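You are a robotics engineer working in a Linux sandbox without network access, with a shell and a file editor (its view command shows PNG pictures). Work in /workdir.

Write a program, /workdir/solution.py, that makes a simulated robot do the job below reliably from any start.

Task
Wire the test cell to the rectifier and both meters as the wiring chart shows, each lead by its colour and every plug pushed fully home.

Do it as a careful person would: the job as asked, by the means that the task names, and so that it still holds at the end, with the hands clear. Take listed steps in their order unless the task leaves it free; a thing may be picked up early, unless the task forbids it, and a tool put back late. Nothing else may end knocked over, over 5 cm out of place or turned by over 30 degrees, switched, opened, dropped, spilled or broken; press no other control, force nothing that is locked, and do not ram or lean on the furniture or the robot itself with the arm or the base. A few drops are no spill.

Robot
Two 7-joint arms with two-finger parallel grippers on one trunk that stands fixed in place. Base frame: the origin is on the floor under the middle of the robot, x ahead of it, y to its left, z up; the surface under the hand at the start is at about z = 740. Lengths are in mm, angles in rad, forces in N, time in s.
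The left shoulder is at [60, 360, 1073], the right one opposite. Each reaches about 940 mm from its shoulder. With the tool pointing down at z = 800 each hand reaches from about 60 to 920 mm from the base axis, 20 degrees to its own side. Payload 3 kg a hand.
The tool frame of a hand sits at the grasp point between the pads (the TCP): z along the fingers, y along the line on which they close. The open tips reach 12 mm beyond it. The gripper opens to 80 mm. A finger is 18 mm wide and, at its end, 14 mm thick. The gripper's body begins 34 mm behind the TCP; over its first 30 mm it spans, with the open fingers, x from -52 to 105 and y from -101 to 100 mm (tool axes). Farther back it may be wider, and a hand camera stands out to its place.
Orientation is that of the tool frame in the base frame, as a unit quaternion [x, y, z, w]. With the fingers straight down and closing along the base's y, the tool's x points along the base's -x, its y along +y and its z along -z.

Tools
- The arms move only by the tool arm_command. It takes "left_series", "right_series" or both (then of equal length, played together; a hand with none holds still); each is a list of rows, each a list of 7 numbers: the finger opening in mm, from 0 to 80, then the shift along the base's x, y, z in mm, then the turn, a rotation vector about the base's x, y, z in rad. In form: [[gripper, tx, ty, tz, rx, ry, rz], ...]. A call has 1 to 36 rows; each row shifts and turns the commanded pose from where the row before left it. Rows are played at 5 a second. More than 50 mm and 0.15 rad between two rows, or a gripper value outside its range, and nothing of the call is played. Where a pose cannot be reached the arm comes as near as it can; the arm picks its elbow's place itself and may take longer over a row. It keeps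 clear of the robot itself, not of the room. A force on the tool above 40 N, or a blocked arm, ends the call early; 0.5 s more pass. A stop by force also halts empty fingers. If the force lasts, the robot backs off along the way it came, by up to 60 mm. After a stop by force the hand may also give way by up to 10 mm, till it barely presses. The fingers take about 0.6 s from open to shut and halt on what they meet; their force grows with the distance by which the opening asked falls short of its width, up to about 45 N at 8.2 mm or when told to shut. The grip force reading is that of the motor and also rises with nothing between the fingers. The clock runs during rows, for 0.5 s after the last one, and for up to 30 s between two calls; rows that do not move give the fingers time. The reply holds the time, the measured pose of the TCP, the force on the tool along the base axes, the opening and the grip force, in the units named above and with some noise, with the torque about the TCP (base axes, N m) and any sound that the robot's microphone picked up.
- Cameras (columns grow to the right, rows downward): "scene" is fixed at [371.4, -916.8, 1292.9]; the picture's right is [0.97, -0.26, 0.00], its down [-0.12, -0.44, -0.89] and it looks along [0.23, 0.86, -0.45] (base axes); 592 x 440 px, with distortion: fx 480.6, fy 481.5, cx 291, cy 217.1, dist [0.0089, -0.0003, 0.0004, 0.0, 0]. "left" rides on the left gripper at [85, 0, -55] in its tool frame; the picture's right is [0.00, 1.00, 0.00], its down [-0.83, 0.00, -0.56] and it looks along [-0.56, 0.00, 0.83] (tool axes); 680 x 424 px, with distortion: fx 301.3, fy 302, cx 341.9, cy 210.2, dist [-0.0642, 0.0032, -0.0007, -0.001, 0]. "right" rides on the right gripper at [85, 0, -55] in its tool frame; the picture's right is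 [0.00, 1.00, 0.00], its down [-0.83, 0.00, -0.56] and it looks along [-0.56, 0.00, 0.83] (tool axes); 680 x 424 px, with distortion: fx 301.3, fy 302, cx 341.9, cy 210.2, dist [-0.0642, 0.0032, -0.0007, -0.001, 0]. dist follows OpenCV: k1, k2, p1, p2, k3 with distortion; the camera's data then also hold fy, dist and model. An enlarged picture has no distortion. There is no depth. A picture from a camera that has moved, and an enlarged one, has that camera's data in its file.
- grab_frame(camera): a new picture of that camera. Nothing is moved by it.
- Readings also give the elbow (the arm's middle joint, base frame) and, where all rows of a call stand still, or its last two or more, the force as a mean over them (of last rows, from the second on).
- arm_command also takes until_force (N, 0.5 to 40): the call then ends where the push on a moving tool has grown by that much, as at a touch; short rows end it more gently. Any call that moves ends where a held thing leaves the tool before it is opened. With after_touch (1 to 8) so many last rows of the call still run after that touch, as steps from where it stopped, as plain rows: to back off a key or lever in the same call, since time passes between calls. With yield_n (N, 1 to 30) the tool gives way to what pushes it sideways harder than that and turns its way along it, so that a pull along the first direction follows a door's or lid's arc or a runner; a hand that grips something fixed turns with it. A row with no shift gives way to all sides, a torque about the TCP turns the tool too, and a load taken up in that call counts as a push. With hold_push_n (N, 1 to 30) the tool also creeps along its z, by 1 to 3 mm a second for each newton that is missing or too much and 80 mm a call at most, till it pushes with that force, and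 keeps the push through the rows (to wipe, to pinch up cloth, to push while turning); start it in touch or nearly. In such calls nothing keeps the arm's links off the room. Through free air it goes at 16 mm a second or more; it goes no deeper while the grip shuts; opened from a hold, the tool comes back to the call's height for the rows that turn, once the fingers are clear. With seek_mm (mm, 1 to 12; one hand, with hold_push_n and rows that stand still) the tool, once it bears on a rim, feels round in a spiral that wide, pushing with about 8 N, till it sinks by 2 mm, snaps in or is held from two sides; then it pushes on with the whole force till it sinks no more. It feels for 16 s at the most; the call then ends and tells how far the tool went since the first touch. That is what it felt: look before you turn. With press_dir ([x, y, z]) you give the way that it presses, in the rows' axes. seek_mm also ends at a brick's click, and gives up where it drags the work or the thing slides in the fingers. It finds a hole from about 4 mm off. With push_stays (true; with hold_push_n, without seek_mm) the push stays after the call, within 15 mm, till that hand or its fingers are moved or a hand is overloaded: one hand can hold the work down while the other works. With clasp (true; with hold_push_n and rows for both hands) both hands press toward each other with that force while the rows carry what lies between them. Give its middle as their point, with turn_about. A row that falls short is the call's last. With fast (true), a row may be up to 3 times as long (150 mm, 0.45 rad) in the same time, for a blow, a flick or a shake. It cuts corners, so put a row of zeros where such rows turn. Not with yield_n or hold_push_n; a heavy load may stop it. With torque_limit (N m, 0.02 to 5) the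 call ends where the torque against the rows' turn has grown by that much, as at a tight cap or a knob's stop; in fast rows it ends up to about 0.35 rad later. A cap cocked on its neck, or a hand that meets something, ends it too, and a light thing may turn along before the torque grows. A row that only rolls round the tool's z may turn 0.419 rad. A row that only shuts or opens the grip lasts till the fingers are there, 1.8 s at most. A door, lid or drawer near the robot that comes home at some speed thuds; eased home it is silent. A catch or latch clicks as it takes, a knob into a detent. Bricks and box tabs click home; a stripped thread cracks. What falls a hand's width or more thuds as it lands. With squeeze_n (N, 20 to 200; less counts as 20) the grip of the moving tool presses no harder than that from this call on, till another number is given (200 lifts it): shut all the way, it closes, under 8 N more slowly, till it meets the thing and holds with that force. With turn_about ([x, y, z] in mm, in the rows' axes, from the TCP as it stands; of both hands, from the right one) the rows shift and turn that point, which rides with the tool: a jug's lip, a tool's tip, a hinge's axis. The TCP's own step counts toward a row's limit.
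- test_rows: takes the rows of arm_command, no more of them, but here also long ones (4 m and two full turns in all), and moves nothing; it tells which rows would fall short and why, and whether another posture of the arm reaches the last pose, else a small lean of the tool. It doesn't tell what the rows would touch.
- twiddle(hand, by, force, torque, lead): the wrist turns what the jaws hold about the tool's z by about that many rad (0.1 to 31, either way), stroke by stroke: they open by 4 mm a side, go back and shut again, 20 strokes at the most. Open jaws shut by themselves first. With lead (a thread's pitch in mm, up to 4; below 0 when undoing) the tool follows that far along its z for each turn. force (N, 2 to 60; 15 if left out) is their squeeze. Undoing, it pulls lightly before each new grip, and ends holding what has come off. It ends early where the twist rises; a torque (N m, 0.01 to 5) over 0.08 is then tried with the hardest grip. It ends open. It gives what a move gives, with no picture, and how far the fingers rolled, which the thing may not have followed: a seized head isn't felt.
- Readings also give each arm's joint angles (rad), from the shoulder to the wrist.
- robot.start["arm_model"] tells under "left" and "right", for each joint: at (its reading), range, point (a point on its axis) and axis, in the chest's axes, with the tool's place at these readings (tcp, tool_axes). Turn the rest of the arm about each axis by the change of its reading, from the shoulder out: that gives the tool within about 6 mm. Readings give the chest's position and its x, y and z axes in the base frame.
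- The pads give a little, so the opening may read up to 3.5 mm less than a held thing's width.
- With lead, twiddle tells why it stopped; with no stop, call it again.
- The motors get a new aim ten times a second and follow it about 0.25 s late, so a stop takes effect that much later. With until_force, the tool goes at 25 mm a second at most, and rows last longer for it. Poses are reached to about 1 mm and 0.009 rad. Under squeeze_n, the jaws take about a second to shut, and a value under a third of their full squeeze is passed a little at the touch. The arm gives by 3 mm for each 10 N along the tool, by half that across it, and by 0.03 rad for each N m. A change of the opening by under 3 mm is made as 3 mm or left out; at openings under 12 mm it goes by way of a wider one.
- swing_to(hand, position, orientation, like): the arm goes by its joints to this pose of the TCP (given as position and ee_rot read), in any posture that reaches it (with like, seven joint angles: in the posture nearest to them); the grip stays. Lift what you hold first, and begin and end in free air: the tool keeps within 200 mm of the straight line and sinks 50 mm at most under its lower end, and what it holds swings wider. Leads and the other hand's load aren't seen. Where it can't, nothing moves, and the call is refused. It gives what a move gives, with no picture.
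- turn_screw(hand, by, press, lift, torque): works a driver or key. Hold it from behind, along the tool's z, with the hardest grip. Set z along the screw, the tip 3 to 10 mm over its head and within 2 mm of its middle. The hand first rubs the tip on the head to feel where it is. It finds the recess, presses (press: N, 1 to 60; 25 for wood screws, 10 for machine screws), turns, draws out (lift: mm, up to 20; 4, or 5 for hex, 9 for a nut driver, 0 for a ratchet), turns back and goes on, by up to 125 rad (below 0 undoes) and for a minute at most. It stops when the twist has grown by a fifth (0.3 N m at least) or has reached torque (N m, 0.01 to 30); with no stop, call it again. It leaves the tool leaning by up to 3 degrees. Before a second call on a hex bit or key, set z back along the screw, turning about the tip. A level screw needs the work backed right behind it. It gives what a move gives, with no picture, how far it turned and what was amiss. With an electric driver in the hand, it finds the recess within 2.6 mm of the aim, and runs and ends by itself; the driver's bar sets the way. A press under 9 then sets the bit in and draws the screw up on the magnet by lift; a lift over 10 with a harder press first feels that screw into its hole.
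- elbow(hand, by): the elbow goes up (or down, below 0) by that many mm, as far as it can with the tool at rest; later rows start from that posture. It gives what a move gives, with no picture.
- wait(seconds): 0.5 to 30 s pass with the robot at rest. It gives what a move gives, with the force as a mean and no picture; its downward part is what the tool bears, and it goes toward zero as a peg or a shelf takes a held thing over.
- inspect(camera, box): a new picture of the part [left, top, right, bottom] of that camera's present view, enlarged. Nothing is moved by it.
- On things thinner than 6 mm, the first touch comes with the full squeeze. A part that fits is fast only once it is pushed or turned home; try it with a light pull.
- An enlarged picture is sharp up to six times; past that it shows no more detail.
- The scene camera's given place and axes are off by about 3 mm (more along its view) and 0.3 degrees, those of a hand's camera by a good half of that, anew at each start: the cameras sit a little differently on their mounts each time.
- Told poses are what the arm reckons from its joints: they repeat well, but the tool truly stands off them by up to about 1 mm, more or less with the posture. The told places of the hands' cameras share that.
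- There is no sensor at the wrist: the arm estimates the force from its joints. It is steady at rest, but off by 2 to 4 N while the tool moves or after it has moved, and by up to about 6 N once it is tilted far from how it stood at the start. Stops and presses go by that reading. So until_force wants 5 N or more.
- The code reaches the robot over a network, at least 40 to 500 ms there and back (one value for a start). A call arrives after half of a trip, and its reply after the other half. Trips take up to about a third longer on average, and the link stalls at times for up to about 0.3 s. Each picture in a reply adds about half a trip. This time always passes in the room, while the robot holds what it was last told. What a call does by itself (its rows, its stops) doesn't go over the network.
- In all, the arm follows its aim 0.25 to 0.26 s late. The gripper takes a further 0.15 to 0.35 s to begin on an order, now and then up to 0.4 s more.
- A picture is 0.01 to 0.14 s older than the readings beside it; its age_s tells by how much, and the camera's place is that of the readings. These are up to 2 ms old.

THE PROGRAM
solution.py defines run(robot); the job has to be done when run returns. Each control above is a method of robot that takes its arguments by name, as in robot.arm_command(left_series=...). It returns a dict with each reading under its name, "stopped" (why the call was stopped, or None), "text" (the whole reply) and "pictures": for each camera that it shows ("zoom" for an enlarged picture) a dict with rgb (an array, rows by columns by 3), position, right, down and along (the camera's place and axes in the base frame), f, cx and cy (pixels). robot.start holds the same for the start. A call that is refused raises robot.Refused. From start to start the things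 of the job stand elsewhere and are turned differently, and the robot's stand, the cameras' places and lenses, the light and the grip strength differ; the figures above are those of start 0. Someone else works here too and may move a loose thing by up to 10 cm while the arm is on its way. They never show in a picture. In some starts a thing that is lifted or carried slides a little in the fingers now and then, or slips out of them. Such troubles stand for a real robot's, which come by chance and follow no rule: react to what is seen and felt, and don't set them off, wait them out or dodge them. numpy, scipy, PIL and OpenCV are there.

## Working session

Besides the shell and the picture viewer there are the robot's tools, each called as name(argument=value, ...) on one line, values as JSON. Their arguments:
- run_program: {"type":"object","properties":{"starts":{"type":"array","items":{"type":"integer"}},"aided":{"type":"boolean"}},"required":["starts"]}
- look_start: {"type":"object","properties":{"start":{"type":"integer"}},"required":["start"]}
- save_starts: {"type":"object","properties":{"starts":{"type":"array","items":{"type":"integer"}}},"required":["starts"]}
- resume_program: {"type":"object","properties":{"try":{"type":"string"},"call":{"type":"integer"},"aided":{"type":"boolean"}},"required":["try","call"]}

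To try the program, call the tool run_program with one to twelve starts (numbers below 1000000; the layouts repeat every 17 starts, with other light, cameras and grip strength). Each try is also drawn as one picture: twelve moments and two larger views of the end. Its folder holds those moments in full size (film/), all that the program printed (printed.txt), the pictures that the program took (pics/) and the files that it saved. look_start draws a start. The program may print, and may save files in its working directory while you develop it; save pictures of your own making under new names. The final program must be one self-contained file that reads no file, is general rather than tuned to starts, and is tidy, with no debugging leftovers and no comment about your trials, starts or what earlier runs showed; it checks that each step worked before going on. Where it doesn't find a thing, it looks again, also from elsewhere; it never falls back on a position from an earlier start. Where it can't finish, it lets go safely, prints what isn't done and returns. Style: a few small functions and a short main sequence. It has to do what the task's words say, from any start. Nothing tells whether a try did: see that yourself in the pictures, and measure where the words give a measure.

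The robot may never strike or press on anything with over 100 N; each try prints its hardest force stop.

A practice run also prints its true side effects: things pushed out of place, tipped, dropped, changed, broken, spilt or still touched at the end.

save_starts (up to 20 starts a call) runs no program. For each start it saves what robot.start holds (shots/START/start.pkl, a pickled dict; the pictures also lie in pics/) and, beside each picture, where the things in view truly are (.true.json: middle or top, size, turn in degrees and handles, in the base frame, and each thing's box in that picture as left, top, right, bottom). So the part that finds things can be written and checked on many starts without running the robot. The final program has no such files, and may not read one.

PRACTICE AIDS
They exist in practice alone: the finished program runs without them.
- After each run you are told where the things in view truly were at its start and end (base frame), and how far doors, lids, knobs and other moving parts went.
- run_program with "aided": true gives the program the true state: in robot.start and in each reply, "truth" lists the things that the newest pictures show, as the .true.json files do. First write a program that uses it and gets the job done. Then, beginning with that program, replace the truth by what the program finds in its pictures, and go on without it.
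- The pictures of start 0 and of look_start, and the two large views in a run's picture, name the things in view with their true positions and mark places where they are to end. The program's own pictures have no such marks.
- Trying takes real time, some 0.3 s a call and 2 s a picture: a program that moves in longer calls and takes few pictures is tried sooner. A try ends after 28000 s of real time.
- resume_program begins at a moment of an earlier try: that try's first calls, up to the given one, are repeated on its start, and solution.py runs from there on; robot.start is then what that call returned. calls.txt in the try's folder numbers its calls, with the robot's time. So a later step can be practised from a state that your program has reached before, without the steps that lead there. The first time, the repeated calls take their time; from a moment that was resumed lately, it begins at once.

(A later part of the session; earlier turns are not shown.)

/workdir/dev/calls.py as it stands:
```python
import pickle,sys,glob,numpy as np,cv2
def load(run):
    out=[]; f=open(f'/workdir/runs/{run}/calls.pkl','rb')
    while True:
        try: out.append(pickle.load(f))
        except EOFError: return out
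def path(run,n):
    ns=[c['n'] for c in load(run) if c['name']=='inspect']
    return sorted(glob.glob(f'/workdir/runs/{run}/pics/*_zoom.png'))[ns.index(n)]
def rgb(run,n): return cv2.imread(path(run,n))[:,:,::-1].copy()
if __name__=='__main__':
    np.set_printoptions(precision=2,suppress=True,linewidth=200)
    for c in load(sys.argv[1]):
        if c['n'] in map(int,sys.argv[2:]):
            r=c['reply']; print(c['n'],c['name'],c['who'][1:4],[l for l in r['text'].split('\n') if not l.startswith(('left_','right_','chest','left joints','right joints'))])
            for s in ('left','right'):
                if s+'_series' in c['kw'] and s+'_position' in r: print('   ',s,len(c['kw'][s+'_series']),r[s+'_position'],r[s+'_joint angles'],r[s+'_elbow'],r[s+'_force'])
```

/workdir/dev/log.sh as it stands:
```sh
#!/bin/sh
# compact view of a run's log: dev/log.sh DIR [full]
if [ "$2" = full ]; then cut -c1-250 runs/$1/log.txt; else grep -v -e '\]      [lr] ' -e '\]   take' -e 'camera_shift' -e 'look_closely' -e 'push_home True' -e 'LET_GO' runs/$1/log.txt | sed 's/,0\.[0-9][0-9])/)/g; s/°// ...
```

```bash
cd /workdir && sed -i "s/-e 'look_closely'/-e '\\\\]   look_closely'/" dev/log.sh && dev/log.sh 008_start13 | cut -c1-200 | head -120
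```

```text
[  7     4] survey red(88,637,93) red(68,314,-86) ora(171,591,91) ora(160,247,-88) yel(210,421,87) yel(228,19,-93) blu(48,42,-78) blu(107,360,100) bla(261,-11,-83) bla(313,529,94)
[  9    12] panel Panel(origin=array([ 791.1, -288.8,  788.2]), yaw=np.float64(0.0017046344295174325))
[ 12    15] survey red(69,313,-87) red(88,636,94) ora(170,591,92) ora(159,247,-87) yel(230,18,-93) yel(210,421,87) blu(50,41,-78) blu(108,359,100) bla(263,-11,-84) bla(312,530,93)
[ 12    15]   wiring_order [red blue orange black yellow]
[ 13    15] PLUG_IN L red(88,636,94) grip(52,j50,h4.5,c1.6) 7
[ 19    41]    truth hand [130.5 632.3 378.7] [120. 646. 364.] tilt 90 [164. 579.  79.] tilt 2
[ 20    44]    truth hand [133.9 623.2 380.3] [117. 624. 365.] tilt 90 [188. 607.  80.] tilt 5
[ 21    46]    truth hand [135.8 623.7 310. ] [119. 624. 295.] tilt 89 [210. 627.  27.] tilt 21
[ 22    50]    truth hand [134.5 443.7  86.4] [118. 444.  72.] tilt 90 [216. 609.   7.] tilt 90
[ 34    66] survey red(228,616,96) ora(171,591,92) ora(160,248,-88) yel(210,422,87) yel(229,18,-92) blu(50,41,-79) blu(108,359,99) bla(263,-11,-84) bla(312,530,93)
[ 34    66]   wiring_order [red blue orange black yellow]
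[ 35    66] PLUG_IN L red(228,616,96) grip(81,j32,h4.5,c1.1) 8
[ 41    82]    truth hand [230.3 606.1  87.5] [ 10. 446.  48.] tilt 90 [227. 623.  75.] tilt 90
[ 42    87]    truth hand [129.6 542.   87.7] [ 10. 446.  48.] tilt 90 [113. 542.  76.] tilt 90
[ 54   102] survey ora(171,591,92) ora(158,248,-87) yel(211,422,87) yel(229,19,-93) blu(50,42,-79) blu(108,359,100) bla(263,-11,-83) bla(312,530,95)
[ 54   102]   wiring_order [blue orange black yellow]
[ 55   102] PLUG_IN R blu(108,359,100) grip(85,j32,h2.0,c0.9) 2
[ 61   128]    truth hand [130.1 349.4 381.1] [128. 366. 371.] tilt 90 [133. 284.  86.] tilt 2
[ 62   132]    truth hand [115.6 -65.5 378.8] [ 99. -66. 369.] tilt 89 [177. -25.  86.] tilt 10
[ 63   134]    truth hand [115.3 -64.5 309.6] [ 99. -64. 300.] tilt 90 [181. -80.  27.] tilt 20
[ 64   138]    truth hand [114.2 134.1  86.6] [ 98. 134.  77.] tilt 90 [182. -59.   9.] tilt 88
[ 76   154] survey ora(170,591,92) ora(160,246,-88) yel(210,420,87) yel(229,18,-91) blu(187,-62,-81) bla(263,-11,-83) bla(312,530,94)
[ 76   154]   wiring_order [blue orange black yellow]
[ 77   154] PLUG_IN R blu(187,-62,-81) grip(-66,j32,h4.5,c0.7) 1
[ 83   167]    truth hand [192.  -52.7  87. ] [ 11. 137.  48.] tilt 90 [185. -68.  75.] tilt 90
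[ 84   171]    truth hand [129.   55.2  87.5] [ 11. 137.  48.] tilt 90 [112.  55.  76.] tilt 94
[ 96   186] survey ora(170,591,91) ora(158,247,-87) yel(210,421,87) yel(229,18,-92) bla(263,-11,-83) bla(312,530,95)
[ 96   186]   wiring_order [orange black yellow]
[ 97   186] PLUG_IN R ora(158,247,-87) grip(-72,j32,h2.0,c0.6) 5
[103   213]    truth hand [162.6 258.4 400. ] [183. 322.  85.] tilt 1 [158. 243. 391.] tilt 90
[104   217]    truth hand [134.9 511.9 400.3] [195. 468.  87.] tilt 9 [119. 512. 391.] tilt 90
[105   219]    truth hand [134.9 512.2 330. ] [203. 527.  27.] tilt 20 [119. 512. 321.] tilt 91
[106   223]    truth hand [135.5 309.6  87. ] [209. 507.   7.] tilt 90 [120. 309.  77.] tilt 90
[118   238] survey ora(214,506,80) yel(210,422,92) yel(230,17,-92) bla(264,-12,-84) bla(313,530,96)
[118   238]   wiring_order [orange black yellow]
[119   238] PLUG_IN L ora(214,506,80) grip(80,j22,h4.5,c0.8) 6
[125   253]    truth hand [216.1 493.1  86.9] [213. 512.  74.] tilt 90 [ 11. 311.  48.] tilt 90
[126   257]    truth hand [129.1 389.2  87.4] [110. 390.  75.] tilt 90 [ 11. 311.  48.] tilt 90
[138   272] survey yel(230,18,-92) yel(210,422,90) bla(263,-11,-83) bla(312,530,93)
[138   272]   wiring_order [black yellow]
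[139   272]      test right hand would fall short: row 5, 6, 7 (row 5: the arm is stretched; short by 272.0 mm and 0.628 r
[140   272]      test left hand would fall short: row 4, 5 (row 4: the arm is stretched; short by 76.0 mm and 0.0 rad; ano
[141   272] PLUG_IN L bla(312,530,93) grip(78,j32,h2.0,c0.7) 4
[147   309]    truth hand [314.5 519.1 600.1] [311. 537. 590.] tilt 90 [323. 446.  85.] tilt 1
[148   313]    truth hand [134.7 608.  599.9] [117. 609. 590.] tilt 93 [243. 549.  89.] tilt 10
[149   315]    truth hand [135.7 609.4 529.9] [117. 610. 521.] tilt 93 [183. 629.  26.] tilt 27
[150   320]    truth hand [133.2 251.   86.5] [116. 251.  77.] tilt 93 [189. 606.   6.] tilt 90
[153   324]   SETBACK in push_home a move ended early
[160   336] survey yel(229,18,-92) yel(210,422,90) bla(97,250,9) bla(184,596,52)
[160   336]   wiring_order [black yellow]
[161   336]      test right hand would fall short: row 5, 6, 7 (row 5: the arm is stretched; short by 226.0 mm and 0.105 r
[162   336] PLUG_IN L bla(97,250,9) grip(9,j22,h2.0,c0.0) 4
[168   369]    truth hand [129.5 249.1 599.1] [115. 252. 590.] tilt 84 [185. 258.  88.] tilt 3
[169   373]    truth hand [135.8 609.  600.7] [121. 609. 592.] tilt 85 [192. 656.  91.] tilt 7
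[170   375]    truth hand [134.6 608.8 529.8] [119. 610. 521.] tilt 84 [199. 594.  28.] tilt 19
[171   381]    truth hand [135.1 250.7  86.1] [120. 251.  77.] tilt 84 [213. 592.   6.] tilt 90
[184   400] survey yel(210,422,90) yel(229,18,-92) bla(209,582,51)
[184   400]   wiring_order [black yellow]
[185   400] PLUG_IN L bla(209,582,51) grip(51,j22,h2.0,c0.1) 9
[191   415]    truth hand [219.8 570.8  87.1] [ 11. 253.  48.] tilt 90 [206. 587.  78.] tilt 90
[192   418]    truth hand [128.6 621.7  87.4] [ 11. 253.  48.] tilt 90 [107. 622.  78.] tilt 90
[204   433] survey yel(229,18,-92) yel(210,421,90)
[204   433]   wiring_order [yellow]
[205   433] PLUG_IN R yel(229,18,-92) grip(-77,j32,h4.5,c0.9) 0
[211   461]    truth hand [233.2  29.9 459.3] [246.  95.  81.] tilt 1 [229.  12. 445.] tilt 90
[212   465]    truth hand [135.3 228.4 459.2] [214. 185.  84.] tilt 8 [118. 228. 445.] tilt 90
[213   467]    truth hand [135.3 229.8 389.5] [198. 238.  27.] tilt 24 [118. 230. 376.] tilt 90
[214   472]    truth hand [135.   -1.2  87.7] [205. 221.   7.] tilt 90 [117.  -1.  74.] tilt 90
[227   490] survey yel(208,218,59)
[227   490]   wiring_order [yellow]
[228   490] PLUG_IN R yel(208,218,59) grip(44,j32,h4.5,c0.5) 3
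[234   502]    truth hand [214.8 213.3  86.3] [203. 225.  74.] tilt 90 [11.  2. 48.] tilt 91
[235   505]    truth hand [130.  194.   87.3] [114. 194.  75.] tilt 90 [11.  2. 48.] tilt 90
[248   524] survey
[248   524] END [0, 1, 2, 3, 4, 5, 6, 7, 8, 9]
```

```bash
cd /workdir && for s in 11 15 4; do echo == $s; dev/log.sh 008_start$s full | grep -v "truth hand" | grep -e "test " -e SETBACK -e PLUG_IN -e RAKE -e survey -e "force on the tool exc" -e blocked -e "over 40" -e "above" -e seek_mm| sed 's/,0\.[0-9][0-9])/)/g; s/°//g; s/ home .*//' | cut -c1-190 | awk '{k=$3 $4 $5 $6 $7 $8 $9; if (k!=p) print; p=k}' | head -48; done
```

```text
== 11
[  7     3] survey red(81,352,-90) red(97,678,94) ora(188,561,93) ora(169,217,-87) yel(101,501,83) yel(154,99,-98) blu(112,334,96) blu(88,9,-85) bla(236,69,-87) bla(232,616,86)
[ 12    13] survey red(80,354,-90) red(96,676,94) ora(186,561,93) ora(168,215,-87) yel(153,99,-97) yel(100,502,83) blu(112,331,96) blu(87,10,-85) bla(230,615,87) bla(235,68,-87)
[ 13    13] PLUG_IN R blu(87,10,-85) grip(-55,j42,h2.0,c0.9) 2
[ 30    56]   SETBACK in plug_in the blue plug didn't snap in
[ 36    64] survey red(79,354,-89) red(96,677,93) ora(186,561,92) ora(168,215,-87) yel(99,501,82) yel(153,99,-97) blu(236,-46,-62) blu(102,136,-5) bla(206,71,-79) bla(229,614,86)
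[ 37    64] PLUG_IN R blu(102,136,-5) grip(-5,j22,h2.0,c0.0) 2
[ 53   106]      r [ 39.3 135.5  60.9] F [-2.8, 1.6, 1.0] o 12.1 {'seek_mm': 5} the right tool went since the first touch: [5.2, 0.6, 2.1] stopped in row 2 (right hand): it sank and bears ag
[ 55   110]   SETBACK in plug_in the blue plug didn't snap in
[ 61   117] survey red(80,354,-89) red(96,676,93) ora(186,561,92) ora(169,218,-87) yel(154,99,-97) yel(100,501,83) blu(253,-16,-60) blu(98,138,-12) bla(207,70,-78) bla(229,614,87)
[ 62   117] PLUG_IN R blu(98,138,-12) grip(-27,j32,h2.0,c0.2) 2
[ 79   158]   SETBACK in plug_in the blue plug didn't snap in
[ 85   168] survey red(80,354,-91) red(96,676,94) ora(186,561,92) ora(168,215,-87) yel(100,502,82) yel(153,99,-97) blu(266,-36,-68) blu(108,136,-8) bla(207,71,-77) bla(230,614,87)
[ 86   168] PLUG_IN R blu(108,136,-8) grip(22,j42,h2.0,c0.7) 2
[103   210]   SETBACK in plug_in the blue plug didn't snap in
[109   218] survey red(79,354,-89) red(96,677,93) ora(186,561,93) ora(168,216,-87) yel(100,502,81) yel(154,99,-97) blu(244,-31,-59) blu(106,138,-12) bla(207,71,-77) bla(230,615,87)
[110   218] PLUG_IN R blu(244,-31,-59) grip(-44,j32,h4.5,c0.3) 2
[132   265] survey red(80,354,-90) red(96,676,94) ora(186,561,93) ora(168,218,-87) yel(100,501,83) yel(155,98,-95) blu(200,-5,-47) bla(229,615,87) bla(203,71,-81)
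[133   265] PLUG_IN R blu(200,-5,-47) grip(-47,j22,h4.5,c0.1) 1
[150   294]   SETBACK in survey a move ended early
[154   302] survey red(80,354,-89) red(96,676,93) ora(186,560,92) ora(168,216,-87) yel(100,501,83) yel(155,98,-96) bla(203,70,-80) bla(230,614,87)
[155   302]      test left hand would fall short: row 5, 6, 7 (row 5: the arm is stretched; short by 138.0 mm and 0.297 ra
[156   302] PLUG_IN R yel(100,501,83) grip(68,j32,h4.5,c1.2) 3
[172   357]      r [ 23.  193.9  63.1] F [-1.3, -0.2, 0.7] o 11.7 {'seek_mm': 5} the right tool went since the first touch: [20.8, 0.7, 2.0] heard: snap stopped in row 2 (right hand): it san
[178   367] survey red(79,354,-88) red(96,676,93) ora(186,561,93) ora(168,218,-87) yel(206,-38,-64) bla(203,70,-79) bla(229,614,87)
[179   367] PLUG_IN R yel(206,-38,-64) grip(-49,j32,h4.5,c0.4) 0
[199   403] survey red(80,354,-90) red(96,676,94) ora(185,561,91) ora(168,218,-87) bla(203,70,-80) bla(230,614,87)
[200   403] PLUG_IN L red(96,676,94) grip(64,j42,h2.0,c1.1) 8
[221   447] survey red(221,376,-85) ora(186,561,92) ora(167,215,-87) bla(229,615,86) bla(203,70,-80)
[222   447] PLUG_IN L red(221,376,-85) grip(-70,j32,h4.5,c1.2) 7
[239   476]   SETBACK in survey a move ended early
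== 15
[  7     3] survey red(48,332,-83) red(86,657,98) ora(262,544,98) ora(145,218,-73) yel(185,380,85) yel(202,-23,-91) blu(121,462,87) blu(135,139,-93) bla(160,698,81) bla(279,169,-100)
[ 12    13] survey red(48,333,-83) red(85,654,97) ora(260,544,98) ora(144,221,-73) yel(201,-23,-90) yel(184,381,85) blu(120,462,87) blu(135,137,-93) bla(159,695,81) bla(278,167,-100)
[ 13    13] PLUG_IN R blu(135,137,-93) grip(-78,j32,h2.0,c0.7) 2
[ 29    59]      r [ 29.6 137.2  60.2] F [0.7, 0.2, -0.6] o 11.9 {'seek_mm': 5} the right tool went since the first touch: [13.2, 2.1, 2.8] stopped in row 2 (right hand): it sank and bears a
[ 37    72] survey red(48,333,-83) red(85,655,97) ora(259,544,97) ora(163,215,-83) yel(184,381,86) yel(201,-23,-91) blu(264,-7,-111) bla(158,694,80) bla(277,167,-100)
[ 38    72] PLUG_IN R blu(264,-7,-111) grip(-96,j32,h4.5,c1.3) 1
[ 55   104]   SETBACK in survey a move ended early
[ 59   112] survey red(48,333,-82) red(84,655,97) ora(259,544,97) ora(162,215,-83) yel(201,-23,-91) yel(184,381,85) bla(158,695,80) bla(276,168,-101)
[ 60   112] PLUG_IN L red(84,655,97) grip(43,j58,h2.0,c2.4) 7
[ 76   154]      l [ 29.1 446.3  59.7] F [0.0, 2.1, -0.1] o 11.9 {'seek_mm': 5} the left tool went since the first touch: [13.5, 2.5, 1.7] stopped in row 2 (left hand): it sank and bears aga
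[ 82   161] survey red(236,614,98) ora(260,545,98) ora(163,216,-82) yel(184,381,87) yel(201,-22,-91) bla(159,695,81) bla(276,168,-100)
[ 83   161] PLUG_IN L red(236,614,98) grip(83,j32,h4.5,c1.0) 8
[103   195] survey ora(260,544,98) ora(163,216,-83) yel(201,-23,-90) yel(183,381,84) bla(159,695,82) bla(277,167,-100)
[104   195] PLUG_IN R yel(201,-23,-90) grip(-75,j32,h4.5,c0.8) 0
[126   250] survey ora(164,211,-69) ora(259,543,103) yel(208,229,63) bla(277,167,-100) bla(158,694,80)
[127   250] PLUG_IN R yel(208,229,63) grip(48,j32,h4.5,c0.5) 3
[141   276]      r [ 27.  195.6  61.1] F [-0.3, 2.3, 0.6] o 11.9 {'seek_mm': 5} the right tool went since the first touch: [18.2, 2.1, 0.2] heard: snap stopped in row 2 (right hand): it sank
[144   280]   SETBACK in survey a move ended early
== 4
[  7     3] survey red(70,583,91) red(48,260,-76) ora(190,594,97) ora(145,253,-83) yel(53,36,-72) yel(176,419,107) blu(51,454,81) blu(101,134,-96) bla(247,681,85) bla(273,138,-90)
[ 12    12] survey red(69,583,89) red(47,262,-74) ora(189,594,97) ora(145,252,-82) yel(53,35,-73) yel(175,419,106) blu(50,453,82) blu(100,134,-96) bla(246,681,85) bla(273,139,-90)
[ 13    12] PLUG_IN R blu(100,134,-96) grip(-66,j42,h4.5,c1.4) 2
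[ 35    61] survey red(132,345,66) red(135,33,-65) ora(189,594,96) ora(144,252,-83) yel(52,36,-68) yel(175,419,106) blu(216,-24,-87) bla(246,681,85) bla(272,139,-90)
[ 36    61] PLUG_IN R blu(216,-24,-87) grip(-72,j32,h4.5,c0.8) 1
[ 56    96] survey red(132,345,67) red(136,33,-64) ora(189,594,97) ora(143,252,-83) yel(175,418,106) yel(53,36,-69) bla(246,681,85) bla(273,139,-91)
[ 57    96] PLUG_IN L red(132,345,67) grip(52,j32,h4.5,c1.5) 8
[ 78   139] survey red(251,405,-86) ora(190,594,97) ora(144,253,-81) yel(175,419,106) yel(53,36,-69) bla(246,681,85) bla(273,139,-90)
[ 79   139] PLUG_IN L red(251,405,-86) grip(-71,j32,h4.5,c1.3) 7
[ 96   167]   SETBACK in survey a move ended early
[ 97   169]   SETBACK in survey a move ended early
[ 98   170]   SETBACK in survey a move ended early
[ 99   171]   SETBACK in survey a move ended early
[100   172]   SETBACK in survey a move ended early
```

```bash
cd /workdir && dev/log.sh 008_start11 full | sed -n '/^\[ 13 /,/^\[ 36 /p' | cut -c1-230;  dev/log.sh 008_start11 full | sed -n '/^\[14[5-9] /,/^\[154 /p' | cut -c1-230; python3 dev/calls.py 008_start11 150 239 240 | cut -c1-400;  python3 dev/calls.py 008_start4 95 96 97 | cut -c1-400; python3 dev/calls.py 008_start15 55 144 | cut -c1-400; python3 dev/calls.py 008_start13 152 153 | cut -c1-400
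```

```text
[ 13    13] PLUG_IN R blu(87,10,-85°,0.84) grip(-55°,j42,h2.0,c0.9) 2
[ 15    19]   look_closely blu(86,11,-87°,0.93)
[ 17    22]      r [90.3 17.1 17.1] F [-0.5, 0.4, 1.1] o 41.8 {'until_force': 7}
[ 18    24]      r [90.1 16.8 16.7] F [0.2, 0.0, 1.6] o 12.1 
[ 18    24]   take [-6.2 -0.  15.3]
[ 19    39]      r [130.4  17.2 380.1] F [-0.9, 1.2, 0.7] o 12.1 {'until_force': 12}
[ 19    39]    truth hand [130.4  17.2 380.1] [162.  75.  85.] tilt 2 [122.   6. 370.] tilt 90
[ 20    42]    truth hand [136.  -43.9 379.7] [190.   0.  87.] tilt 11 [122. -44. 370.] tilt 90
[ 21    43]    truth hand [134.8 -44.5 310.5] [210. -65.  28.] tilt 18 [120. -45. 301.] tilt 90
[ 22    47]    truth hand [134.9 135.8  87.1] [215. -47.   7.] tilt 90 [121. 136.  77.] tilt 90
[ 28    52]      r [ 39.8 134.6  57.8] F [-9.8, -0.1, 2.8] o 12.1 {'until_force': 12}
[ 29    54]      r [ 39.7 134.8  56.6] F [-4.3, 0.4, 1.4] o 12.1 {'until_force': 24} stopped in row 6 (right hand): the force on the tool changed by as much as was asked; the commanded 
[ 30    56]      r [ 39.3 134.9  54.8] F [-5.2, 1.0, 1.4] o 12.1 {'until_force': 35} stopped in row 8 (right hand): the force on the tool passed its limit at 42 N (the readings are from
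[ 30    56]   push_home False
[ 30    56]   SETBACK in plug_in the blue plug didn't snap in
[ 30    56] LET_GO
[ 32    60]      r [109.1 135.1  21.8] F [-1.2, 1.1, 1.3] o 12.1 {'until_force': 7}
[ 33    60]      r [109.1 135.1  21.8] F [-1.2, 1.0, 1.4] o 31.9 
[ 36    64] survey red(79,354,-89°,0.88) red(96,677,93°,0.86) ora(186,561,92°,0.91) ora(168,215,-87°,0.91) yel(99,501,82°,0.91) yel(153,99,-97°,0.91) blu(236,-46,-62°,0.86) blu(102,136,-5°,0.77) bla(206,71,-79°,0.80) bla(229,614,8
[146   287]      r [38.3 54.9 60.2] F [-5.5, 3.2, 2.7] o 12.1 {'until_force': 12}
[147   290]      r [26.9 55.  60. ] F [-4.3, 3.0, 4.7] o 12.1 {'until_force': 24} heard: snap stopped in row 12 (right hand): the force on the tool changed by as much as was asked; the commanded
[147   290]   push_home True
[148   292]      r [26.9 55.  60. ] F [-0.4, 1.8, 2.0] o 29.9 
[150   294]      l [259.1 807.3 359. ] F [-0.1, -0.2, -0.4] o 80.1  right hand out of reach, approached as far as the arm can: row 1 (row 1: joint 1, 3 at its end (1 is
[150   294]   SETBACK in survey a move ended early
[150   294] LET_GO
[154   302] survey red(80,354,-89°,0.88) red(96,676,93°,0.86) ora(186,560,92°,0.91) ora(168,216,-87°,0.90) yel(100,501,83°,0.91) yel(155,98,-96°,0.70) bla(203,70,-80°,0.80) bla(230,614,87°,0.79) home [1, 2]
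150 arm_command ['survey', 'g', 'wire'] ['time: 293.6', 'right hand out of reach, approached as far as the arm can: row 1 (row 1: joint 1, 3 at its end (1 is at the shoulder); short by 12.0 mm and 0.017 rad)', 'stops so far: 2, the hardest at 43 N']
    left 7 [429.7, 469.0, 1099.1] [-0.099, -0.532, -0.168, 2.517, -0.093, 1.152, -0.211] [-30.8, 365.0, 1387.1] [-0.1, -0.2, -0.4]
    right 7 [640.6, -285.6, 865.2] [-2.866, -0.407, 2.864, 2.304, -0.908, -0.099, 0.976] [257.0, -328.2, 1332.0] [-0.4, 1.1, 0.9]
239 arm_command ['survey', 'g', 'wire'] ['time: 475.8', 'left hand out of reach, approached as far as the arm can: row 3 (row 3: joint 5, 6 at its end (1 is at the shoulder); short by 36.0 mm and 0.105 rad)', 'stops so far: 2, the hardest at 43 N']
    left 8 [639.9, 108.0, 913.2] [0.614, 0.661, -0.126, 1.504, 2.847, -0.572, -2.398] [276.9, 219.1, 1272.0] [2.0, -0.3, 0.1]
    right 8 [452.6, -383.6, 1092.1] [-0.002, -0.459, -0.052, 2.47, -0.028, 1.185, -0.035] [-6.0, -364.0, 1393.0] [0.3, 0.1, 1.8]
240 arm_command ['survey', 'g', 'wire'] ['time: 477.0', 'left hand out of reach, approached as far as the arm can: row 2 (row 2: joint 5, 6 at its end (1 is at the shoulder); short by 35.0 mm and 0.105 rad)', 'stops so far: 2, the hardest at 43 N']
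    left 7 [636.5, 110.2, 915.8] [0.607, 0.646, -0.119, 1.524, 2.847, -0.572, -2.4] [274.9, 221.9, 1276.0] [0.4, 0.2, 0.2]
    right 7 [465.2, -339.7, 1088.0] [0.04, -0.398, 0.007, 2.423, 0.009, 1.199, 0.044] [13.9, -361.0, 1395.9] [0.3, 0.3, 1.7]
95 arm_command ['go', 'shift', 'plug_in'] ['time: 165.2']
    left 2 [642.4, 154.6, 845.4] [0.407, 0.693, 0.122, 1.684, 2.367, -0.435, -2.004] [298.9, 246.1, 1264.0] [1.2, -0.2, 0.2]
96 arm_command ['survey', 'g', 'wire'] ['time: 166.8', 'left hand out of reach, approached as far as the arm can: row 3 (row 3: joint 5, 6 at its end (1 is at the shoulder); short by 18.0 mm and 0.052 rad)']
    left 8 [628.0, 164.2, 925.8] [0.457, 0.557, -0.033, 1.632, 2.836, -0.572, -2.487] [274.0, 258.0, 1298.0] [1.1, -0.7, 0.1]
    right 8 [449.0, -381.2, 1093.6] [0.077, -0.48, -0.115, 2.484, -0.065, 1.183, 0.007] [-12.1, -375.0, 1391.0] [-0.2, 0.7, -1.1]
97 arm_command ['survey', 'g', 'wire'] ['time: 168.6', 'left hand out of reach, approached as far as the arm can: row 2 (row 2: joint 5, 6 at its end (1 is at the shoulder); short by 40.0 mm and 0.105 rad)']
    left 6 [624.4, 165.7, 927.8] [0.445, 0.541, -0.023, 1.651, 2.841, -0.567, -2.492] [271.0, 261.1, 1302.0] [1.5, 0.4, -0.6]
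    right 6 [459.2, -338.2, 1090.5] [0.119, -0.428, -0.058, 2.443, -0.023, 1.194, 0.075] [4.9, -371.1, 1394.9] [-1.0, -0.1, -1.3]
55 arm_command ['survey', 'g', 'wire'] ['time: 103.8', 'right hand out of reach, approached as far as the arm can: row 1 (row 1: joint 1, 3 at its end (1 is at the shoulder); short by 23.0 mm and 0.017 rad)']
    left 7 [430.2, 470.5, 1100.2] [-0.037, -0.536, -0.227, 2.51, -0.122, 1.161, -0.19] [-33.0, 375.0, 1386.1] [0.4, -0.2, 0.1]
    right 7 [643.8, -285.9, 855.4] [-2.855, -0.435, 2.866, 2.306, -0.78, -0.115, 0.857] [263.2, -324.0, 1325.8] [1.7, -0.2, 1.2]
144 arm_command ['survey', 'g', 'wire'] ['time: 279.6', 'right hand out of reach, approached as far as the arm can: row 3 (row 3: joint 5, 6 at its end (1 is at the shoulder); short by 31.0 mm and 0.087 rad)']
    left 8 [448.7, 379.8, 1093.2] [0.098, -0.483, -0.133, 2.485, -0.065, 1.18, 0.01] [-13.0, 378.0, 1390.9] [1.6, 1.5, -0.2]
    right 8 [635.6, -149.5, 916.7] [0.503, 0.606, -0.066, 1.578, 2.848, -0.572, -2.466] [280.0, -246.0, 1285.9] [2.4, 2.0, 1.6]
152 inspect ['plug_in', 'g', 'next_step'] ['2.55 times; it has an f, cx and cy of its own']
153 arm_command ['go', 'push_home', 'g'] ['time: 323.7', 'left hand out of reach, approached as far as the arm can: row 2 (row 2: joint 1, 2 at its end (1 is at the shoulder); short by 18.0 mm and 0.0 rad)']
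    left 2 [720.3, -37.1, 790.7] [2.857, -1.721, -1.67, 1.454, -2.18, 1.288, 1.281] [381.9, 368.8, 1017.2] [-1.4, -0.2, -1.2]
```

```bash
cd /workdir && cat > dev/kin.py <<'EOF'
import sys,pickle,numpy as np; sys.path.insert(0,'/workdir/dev')
from scipy.spatial.transform import Rotation as Rot
from calls import load
np.set_printoptions(precision=2,suppress=True,linewidth=200)
M=pickle.load(open('/workdir/shots/0/start.pkl','rb'))['arm_model']
def rodr(a,t):
    K=np.array([[0,-a[2],a[1]],[a[2],0,-a[0]],[-a[1],a[0],0]]); return np.eye(3)+np.sin(t)*K+(1-np.cos(t))*K@K
class Arm:
    def __init__(s,side):
        m=M[side]; s.q0=np.array(m['at']); s.P=np.array(m['point'])+[0,0,1073]; s.A=np.array(m['axis']); s.A/=np.linalg.norm(s.A,axis=1)[:,None]
        s.tcp=np.array(m['tcp'])+[0,0,1073]; s.R0=np.array(m['tool_axes']).T; s.lim=np.array(m['range'])
    def fk(s,q):
        R=np.eye(3); t=np.zeros(3); P=[];A=[]
        for i in range(7):
            P.append(R@s.P[i]+t); A.append(R@s.A[i]); r=rodr(s.A[i],q[i]-s.q0[i]); t=t+R@(s.P[i]-r@s.P[i]); R=R@r
        p=R@s.tcp+t; P=np.array(P); A=np.array(A)
        return p,R@s.R0,np.vstack([np.cross(A,p-P).T/1000,A.T]),P
    def track(s,q,p,R,lam=1e-4,W=np.ones(7),n=3):
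        for _ in range(n):
            p0,R0,J,_=s.fk(q); e=np.r_[(p-p0)/1000,Rot.from_matrix(R@R0.T).as_rotvec()]
            JW=J*W; q=np.clip(q+JW.T@np.linalg.solve(JW@J.T+lam*np.eye(6),e),*s.lim.T)
        return q
ARM={s:Arm(s) for s in ('left','right')}
if __name__=='__main__':
    C=load(sys.argv[1]); last={}
    for c in C:
        r=c['reply']
        for side,arm in ARM.items():
            if side+'_joint angles' not in r: continue
            q1=np.array(r[side+'_joint angles'])
            if c['name']=='arm_command' and side+'_series' in c['kw'] and side in last and not r['stopped']:
                q=last[side].copy(); p,R,_,_=arm.fk(q); rows=np.array(c['kw'][side+'_series'])
                if np.abs(q1-q).max()>0.3:
                    for row in rows:
                        for k in range(2): p=p+row[1:4]/2; R=Rot.from_rotvec(row[4:]/2).as_matrix()@R; q=arm.track(q,p,R)
                    print(c['n'],side[0],c['who'][1][:7],last[side],'->',q1,'err',(q-q1)[[0,2,4]],'elbow',np.round(r[side+'_elbow']))
            last[side]=q1
EOF
python3 dev/kin.py 008_start13 | head -70
```

```text
8 l feel_be [0.06 0.06 0.15 1.95 0.02 1.27 0.2 ] -> [ 0.53  0.53 -0.11  2.32 -0.67  0.08  1.1 ] err [-0.01  0.   -0.03] elbow [ 263.  252. 1305.]
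8 r feel_be [0.17 0.09 0.1  1.91 0.03 1.28 0.27] -> [-0.07 -0.53 -0.19  2.51 -0.11  1.16 -0.2 ] err [ 0.   -0.01 -0.  ] elbow [ -31. -369. 1387.]
10 l survey [ 0.56  0.58 -0.15  2.29 -0.68  0.04  1.12] -> [0.12 0.05 0.08 1.96 0.03 1.27 0.18] err [-0.01  0.02 -0.01] elbow [ 156.  342. 1384.]
10 r survey [-0.07 -0.53 -0.19  2.51 -0.11  1.16 -0.2 ] -> [0.16 0.09 0.12 1.9  0.03 1.28 0.27] err [ 0.01 -0.   -0.  ] elbow [ 167. -333. 1380.]
14 l look_cl [0.12 0.05 0.08 1.96 0.03 1.27 0.18] -> [ 0.29  0.58 -0.25  2.   -0.74  0.41  1.68] err [-0.   -0.   -0.01] elbow [ 296.  310. 1293.]
14 r look_cl [0.16 0.09 0.12 1.9  0.03 1.28 0.27] -> [-0.09 -0.54 -0.18  2.52 -0.1   1.16 -0.2 ] err [ 0. -0.  0.] elbow [ -33. -367. 1386.]
19 l draw [ 0.34  0.75 -0.31  1.94 -0.79  0.3   1.78] -> [ 0.32  0.   -0.2   2.03 -0.54  0.91  1.32] err [-0.01  0.01 -0.  ] elbow [ 143.  350. 1389.]
20 l go [ 0.32  0.   -0.2   2.03 -0.54  0.91  1.32] -> [ 0.35 -0.1  -0.3   2.22 -0.1   0.53  0.12] err [ 0.01 -0.01 -0.01] elbow [ 113.  367. 1395.]
22 l go [ 0.34 -0.01 -0.3   2.31 -0.07  0.35  0.1 ] -> [ 0.71  0.6  -0.39  2.19 -0.2  -0.06  0.64] err [-0.    0.01  0.02] elbow [ 263.  227. 1291.]
32 l survey [ 0.48  0.69 -0.21  1.86 -0.19  0.18  0.53] -> [ 0.3   0.06 -0.1   1.95  0.04  1.28  0.19] err [ 0.   -0.01 -0.  ] elbow [ 158.  338. 1384.]
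32 r survey [-0.09 -0.54 -0.18  2.51 -0.1   1.16 -0.2 ] -> [0.15 0.09 0.13 1.92 0.03 1.27 0.27] err [ 0. -0. -0.] elbow [ 166. -333. 1381.]
36 l look_cl [ 0.3   0.06 -0.1   1.95  0.04  1.28  0.19] -> [ 0.94  0.46 -0.73  2.35 -0.39  0.52  2.01] err [-0.43  0.41 -0.3 ] elbow [ 220.  236. 1329.]
36 r look_cl [0.15 0.09 0.13 1.92 0.03 1.27 0.27] -> [-0.09 -0.53 -0.17  2.51 -0.1   1.16 -0.2 ] err [-0.   -0.01  0.  ] elbow [ -30. -365. 1387.]
42 l go [ 1.17  0.58 -0.93  2.38 -0.06  0.47  1.78] -> [ 0.39  0.55 -0.3   2.23 -0.58 -0.12  0.77] err [-0.01  0.   -0.03] elbow [ 283.  294. 1303.]
52 l survey [ 0.12  0.64 -0.02  1.95 -0.52  0.07  0.62] -> [-0.13  0.06  0.34  1.94  0.01  1.28  0.21] err [-0.03  0.03  0.  ] elbow [ 160.  346. 1383.]
52 r survey [-0.09 -0.53 -0.17  2.51 -0.1   1.16 -0.2 ] -> [0.14 0.09 0.14 1.9  0.02 1.28 0.27] err [ 0. -0.  0.] elbow [ 168. -333. 1380.]
56 l look_cl [-0.13  0.06  0.34  1.94  0.01  1.28  0.21] -> [-0.34 -0.53  0.04  2.51  0.02  1.15 -0.31] err [ 0.01 -0.02 -0.01] elbow [ -22.  328. 1388.]
56 r look_cl [0.14 0.09 0.14 1.9  0.02 1.28 0.27] -> [ 0.14  0.91  0.49  1.57  0.11  0.49 -1.17] err [ 0.01 -0.01 -0.  ] elbow [ 346. -280. 1209.]
61 r draw [ 0.17  1.06  0.47  1.49  0.09  0.41 -1.2 ] -> [ 0.06  0.46  0.59  1.51  0.17  0.94 -1.  ] err [ 0.01 -0.01  0.01] elbow [ 259. -302. 1325.]
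62 r go [ 0.06  0.46  0.59  1.51  0.17  0.94 -1.  ] -> [-0.27 -0.04  0.27  2.15  0.02  0.54 -0.01] err [-0.03  0.03 -0.  ] elbow [ 131. -356. 1392.]
64 r go [-0.26  0.05  0.27  2.24 -0.04  0.36  0.03] -> [ 0.46  0.61 -0.22  2.06 -0.78  0.03  1.08] err [-0.    0.01  0.02] elbow [ 288. -267. 1287.]
74 l survey [-0.33 -0.53  0.04  2.52  0.03  1.15 -0.31] -> [-0.14  0.06  0.35  1.95  0.01  1.27  0.21] err [-0.02  0.02 -0.  ] elbow [ 159.  345. 1384.]
74 r survey [ 0.28  0.69 -0.03  1.83 -0.66  0.18  0.89] -> [-0.06  0.09  0.35  1.91  0.01  1.28  0.28] err [-0.02  0.02 -0.  ] elbow [ 169. -339. 1380.]
78 l look_cl [-0.14  0.06  0.35  1.95  0.01  1.27  0.21] -> [-0.34 -0.52  0.05  2.51  0.03  1.15 -0.32] err [ 0.01 -0.01 -0.01] elbow [ -20.  327. 1388.]
78 r look_cl [-0.06  0.09  0.35  1.91  0.01  1.28  0.28] -> [ 0.28  0.4  -0.2   2.27 -0.9   0.5   2.08] err [-0.26  0.27 -0.13] elbow [ 254. -320. 1333.]
84 r go [ 0.75  0.48 -0.65  2.31 -0.55  0.36  1.84] -> [ 0.37  0.55 -0.27  2.17 -0.88 -0.08  1.06] err [-0.01  0.01 -0.02] elbow [ 286. -297. 1300.]
94 l survey [-0.34 -0.52  0.05  2.51  0.03  1.15 -0.32] -> [-0.15  0.06  0.36  1.95  0.01  1.27  0.2 ] err [-0.02  0.02 -0.  ] elbow [ 158.  346. 1384.]
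94 r survey [ 0.07  0.65  0.06  1.91 -0.73  0.12  0.81] -> [-0.23  0.11  0.52  1.9  -0.01  1.28  0.3 ] err [-0.03  0.03 -0.  ] elbow [ 172. -344. 1379.]
98 l look_cl [-0.15  0.06  0.36  1.95  0.01  1.27  0.2 ] -> [-0.35 -0.53  0.06  2.52  0.03  1.15 -0.31] err [ 0.01 -0.01 -0.  ] elbow [ -20.  326. 1388.]
98 r look_cl [-0.23  0.11  0.52  1.9  -0.01  1.28  0.3 ] -> [ 0.94  0.77 -0.38  1.65 -0.25  0.93  2.07] err [-0.25  0.29 -0.24] elbow [ 246. -155. 1246.]
103 r draw [ 1.06  0.97 -0.52  1.59 -0.03  0.84  1.99] -> [ 1.24  0.54 -0.8   1.35 -0.1   1.5   1.77] err [-0.08  0.12 -0.07] elbow [ 184. -179. 1315.]
104 r go [ 1.24  0.54 -0.8   1.35 -0.1   1.5   1.77] -> [ 1.    0.97 -0.43  0.57  0.01  1.3   0.8 ] err [-0.   -0.    0.01] elbow [ 253. -124. 1190.]
105 r go [ 1.    0.97 -0.43  0.57  0.01  1.3   0.8 ] -> [ 1.07  0.87 -0.44  0.94 -0.03  1.03  0.85] err [ 0.   -0.01  0.01] elbow [ 229. -122. 1218.]
106 r go [ 1.07  0.87 -0.44  0.94 -0.03  1.03  0.85] -> [ 1.02  0.78 -0.46  1.86 -0.02  0.18  0.76] err [-0.02  0.01 -0.04] elbow [ 234. -146. 1247.]
116 l survey [-0.35 -0.53  0.06  2.52  0.03  1.15 -0.31] -> [-0.16  0.06  0.37  1.95  0.01  1.27  0.21] err [-0.02  0.02 -0.  ] elbow [ 159.  346. 1384.]
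116 r survey [ 0.83  0.91 -0.36  1.51 -0.01  0.36  0.66] -> [ 0.61  0.09 -0.35  1.9   0.07  1.28  0.23] err [ 0.03 -0.03 -0.  ] elbow [ 164. -322. 1380.]
120 l look_cl [-0.16  0.06  0.37  1.95  0.01  1.27  0.21] -> [ 1.16  0.59 -0.75  2.18 -0.13  0.66  1.97] err [-0.66  0.66 -0.52] elbow [ 202.  176. 1302.]
120 r look_cl [ 0.61  0.09 -0.35  1.9   0.07  1.28  0.23] -> [ 0.35 -0.62 -0.56  2.5  -0.34  1.21  0.  ] err [-0.03  0.02  0.01] elbow [ -44. -444. 1371.]
126 l go [ 1.33  0.71 -0.91  2.18  0.13  0.65  1.79] -> [ 0.79  0.64 -0.4   2.09 -0.25  0.02  0.77] err [-0.01  0.01 -0.01] elbow [ 259.  206. 1281.]
136 l survey [ 0.59  0.73 -0.25  1.8  -0.22  0.18  0.65] -> [ 0.33  0.06 -0.13  1.95  0.04  1.28  0.18] err [ 0.01 -0.01 -0.  ] elbow [ 158.  338. 1384.]
136 r survey [ 0.35 -0.62 -0.56  2.5  -0.34  1.21  0.  ] -> [ 0.6   0.09 -0.34  1.92  0.07  1.27  0.24] err [ 0.05 -0.05  0.01] elbow [ 162. -323. 1381.]
142 l look_cl [ 0.33  0.06 -0.13  1.95  0.04  1.28  0.18] -> [ 1.85  0.94 -1.21  2.49  0.75  0.66  1.39] err [-1.23  1.01 -1.49] elbow [  60.   78. 1237.]
142 r look_cl [ 0.6   0.09 -0.34  1.92  0.07  1.27  0.24] -> [ 0.34 -0.62 -0.54  2.5  -0.33  1.2  -0.  ] err [-0.02  0.01  0.01] elbow [ -44. -441. 1372.]
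147 l draw [ 1.68  1.   -0.99  2.42  0.85  0.55  1.39] -> [ 2.09  0.8  -2.19  1.72  0.18  1.74  1.21] err [ 0.01  0.   -0.01] elbow [  23.  159. 1328.]
148 l go [ 2.09  0.8  -2.19  1.72  0.18  1.74  1.21] -> [ 2.27  0.22 -2.31  1.7   0.18  1.1  -0.05] err [ 0.04 -0.04 -0.01] elbow [  98.  310. 1394.]
150 l go [ 2.31  0.26 -2.33  1.92  0.23  0.92 -0.08] -> [ 2.85 -1.26 -1.96  1.69 -1.82  1.08  1.52] err [ 0.01 -0.14  0.13] elbow [ 380.  375. 1139.]
157 l survey [ 2.85 -1.54 -1.89  1.56 -2.05  1.15  1.46] -> [ 2.14 -1.29 -1.26  1.85 -1.09  1.86  0.95] err [-0.  0. -0.] elbow [ 286.  568. 1185.]
157 r survey [ 0.36 -0.62 -0.56  2.5  -0.34  1.21  0.01] -> [ 0.63  0.1  -0.37  1.91  0.07  1.28  0.24] err [ 0.02 -0.03  0.  ] elbow [ 164. -321. 1380.]
163 l look_cl [ 0.4   0.06 -0.2   1.95  0.04  1.28  0.18] -> [ 0.83  0.81 -0.27  1.65 -0.42  0.4   1.21] err [ 0.01 -0.01  0.01] elbow [ 268.  165. 1232.]
163 r look_cl [ 0.63  0.1  -0.37  1.91  0.07  1.28  0.24] -> [ 0.33 -0.62 -0.55  2.5  -0.32  1.21 -0.01] err [ 0.01 -0.01 -0.01] elbow [ -44. -441. 1372.]
168 l draw [ 0.83  0.97 -0.29  1.58 -0.42  0.32  1.25] -> [ 0.79  0.51 -0.19  0.8  -0.25  1.5   0.78] err [ 0.01 -0.02  0.01] elbow [ 229.  212. 1310.]
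169 l go [ 0.79  0.51 -0.19  0.8  -0.25  1.5   0.78] -> [ 0.51 -0.15 -0.39  1.71 -0.12  1.09  0.14] err [ 0.04 -0.04 -0.01] elbow [  98.  374. 1397.]
171 l go [ 0.56 -0.18 -0.44  1.91 -0.16  0.91  0.17] -> [ 0.88  0.76 -0.32  1.8  -0.37  0.24  1.03] err [-0.01  0.01 -0.02] elbow [ 254.  165. 1249.]
182 l survey [ 0.7   0.92 -0.2   1.42 -0.29  0.44  0.85] -> [ 0.31  0.06 -0.11  1.94  0.04  1.28  0.18] err [ 0.01 -0.01 -0.  ] elbow [ 159.  338. 1383.]
182 r survey [ 0.33 -0.61 -0.55  2.5  -0.32  1.2  -0.01] -> [ 0.58  0.09 -0.32  1.91  0.07  1.28  0.24] err [ 0.04 -0.04  0.  ] elbow [ 164. -323. 1380.]
186 l look_cl [ 0.31  0.06 -0.11  1.94  0.04  1.28  0.18] -> [ 0.45  0.35 -0.28  2.37 -1.06  0.38  2.08] err [-0.06  0.06 -0.01] elbow [ 235.  300. 1342.]
186 r look_cl [ 0.58  0.09 -0.32  1.91  0.07  1.28  0.24] -> [ 0.34 -0.62 -0.54  2.5  -0.33  1.2  -0.  ] err [-0.03  0.02  0.02] elbow [ -44. -441. 1372.]
192 l go [ 1.01  0.48 -0.8   2.43 -0.59  0.21  1.76] -> [ 0.08  0.53 -0.18  2.2  -0.96 -0.14  0.93] err [-0.   -0.   -0.04] elbow [ 291.  356. 1304.]
202 l survey [-0.22  0.64  0.18  1.96 -0.81  0.08  0.7 ] -> [-0.52  0.08  0.74  1.94 -0.02  1.28  0.23] err [-0.04  0.05 -0.  ] elbow [ 162.  354. 1383.]
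202 r survey [ 0.33 -0.62 -0.54  2.5  -0.33  1.2  -0.  ] -> [ 0.59  0.09 -0.32  1.91  0.07  1.28  0.24] err [ 0.04 -0.05  0.01] elbow [ 164. -322. 1380.]
206 l look_cl [-0.52  0.08  0.74  1.94 -0.02  1.28  0.23] -> [-0.67 -0.56  0.34  2.51  0.19  1.17 -0.46] err [ 0.01 -0.01 -0.01] elbow [  -2.  275. 1382.]
206 r look_cl [ 0.59  0.09 -0.32  1.91  0.07  1.28  0.24] -> [ 0.93  0.44 -0.63  2.32 -0.45  0.56  2.08] err [-0.15  0.14 -0.11] elbow [ 215. -232. 1330.]
211 r draw [ 1.1   0.73 -0.73  2.29 -0.03  0.38  1.85] -> [ 2.21  0.43 -2.04  1.98 -0.1   1.32  1.51] err [-0.62  0.99 -0.65] elbow [  59. -236. 1375.]
212 r go [ 2.21  0.43 -2.04  1.98 -0.1   1.32  1.51] -> [ 2.48 -0.29 -1.82  1.75 -0.67  0.98  0.87] err [ 0.   -0.    0.01] elbow [ 196. -366. 1370.]
214 r go [ 2.52 -0.35 -1.89  1.86 -0.79  0.86  0.97] -> [ 2.37 -0.73 -2.34  2.12 -1.71  0.38  1.38] err [ 0.13 -0.13  0.04] elbow [ 283. -494. 1271.]
224 l survey [-0.67 -0.56  0.34  2.51  0.19  1.17 -0.45] -> [-0.53  0.07  0.75  1.95 -0.02  1.27  0.23] err [-0.04  0.04 -0.  ] elbow [ 160.  353. 1384.]
224 r survey [ 2.38 -0.93 -2.24  1.86 -1.54  0.54  1.09] -> [ 2.12 -0.62 -1.59  1.88 -0.56  1.42  0.69] err [-0.    0.01 -0.01] elbow [ 227. -475. 1329.]
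229 l look_cl [-0.53  0.07  0.74  1.95 -0.02  1.27  0.23] -> [-0.68 -0.55  0.34  2.5   0.19  1.18 -0.46] err [ 0.01 -0.01 -0.01] elbow [   0.  276. 1383.]
229 r look_cl [0.25 0.09 0.03 1.91 0.03 1.28 0.26] -> [ 0.12  0.51  0.41  2.33  0.34 -0.13 -0.67] err [-0.    0.02  0.08] elbow [ 275. -300. 1311.]
235 r go [ 0.12  0.53  0.41  2.33  0.32 -0.16 -0.65] -> [ 1.04  0.73 -0.54  2.04  0.68  0.06  0.02] err [ 0.   -0.    0.02] elbow [ 229. -153. 1261.]
```

```bash
cd /workdir && cat > dev/kin2.py <<'EOF'
import sys; sys.path.insert(0,'dev')
from kin import *
def step(arm,q,p,R,zone,gain):
    for it in range(3):
        p0,R0,J,_=arm.fk(q); e=np.r_[(p-p0)/1000,Rot.from_matrix(R@R0.T).as_rotvec()]
        Jp=J.T@np.linalg.inv(J@J.T+1e-4*np.eye(6))
        g=gain*(np.maximum(0,arm.lim[:,0]+zone-q)-np.maximum(0,q-arm.lim[:,1]+zone))
        q=np.clip(q+Jp@e+(np.eye(7)-Jp@J)@g,*arm.lim.T)
    return q
if __name__=='__main__':
  cases=[]
  for run in ('008_start13','008_start11','008_start15','008_start4'):
    last={}
    for c in load(run):
        r=c['reply']
        for side,arm in ARM.items():
            if side+'_joint angles' not in r: continue
            q1=np.array(r[side+'_joint angles'])
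            if c['name']=='arm_command' and side+'_series' in c['kw'] and side in last and not r['stopped'] and 'out of reach' not in r['text']:
                near=min(np.min(np.minimum(q-arm.lim[:,0],arm.lim[:,1]-q)) for q in (q1,last[side]))
                if near<0.4 and np.abs(q1-last[side]).max()>0.1: cases.append((arm,last[side],q1,np.array(c['kw'][side+'_series'])))
            last[side]=q1
  print(len(cases))
  for zone,gain in ((0.1,0.5),(0.2,0.3),(0.2,1),(0.3,0.1),(0.3,0.3),(0.3,0.6),(0.3,1),(0.35,.3),(0.4,0.2)):
    E=[]
    for arm,q,q1,rows in cases:
        p,R,_,_=arm.fk(q)
        for row in rows:
            for k in range(2): p=p+row[1:4]/2; R=Rot.from_rotvec(row[4:]/2).as_matrix()@R; q=step(arm,q,p,R,zone,gain)
        E.append(np.abs(q-q1).max())
    print(zone,gain,np.mean(E).round(3),np.percentile(E,[50,90]))
EOF
python3 dev/kin2.py
```

```text
183
0.1 0.5 0.128 [0.03 0.26]
0.2 0.3 0.123 [0.03 0.24]
0.2 1 0.119 [0.04 0.2 ]
0.3 0.1 0.116 [0.03 0.23]
0.3 0.3 0.113 [0.03 0.22]
0.3 0.6 0.131 [0.05 0.24]
0.3 1 0.148 [0.05 0.31]
0.35 0.3 0.12 [0.04 0.25]
0.4 0.2 0.118 [0.03 0.24]
```

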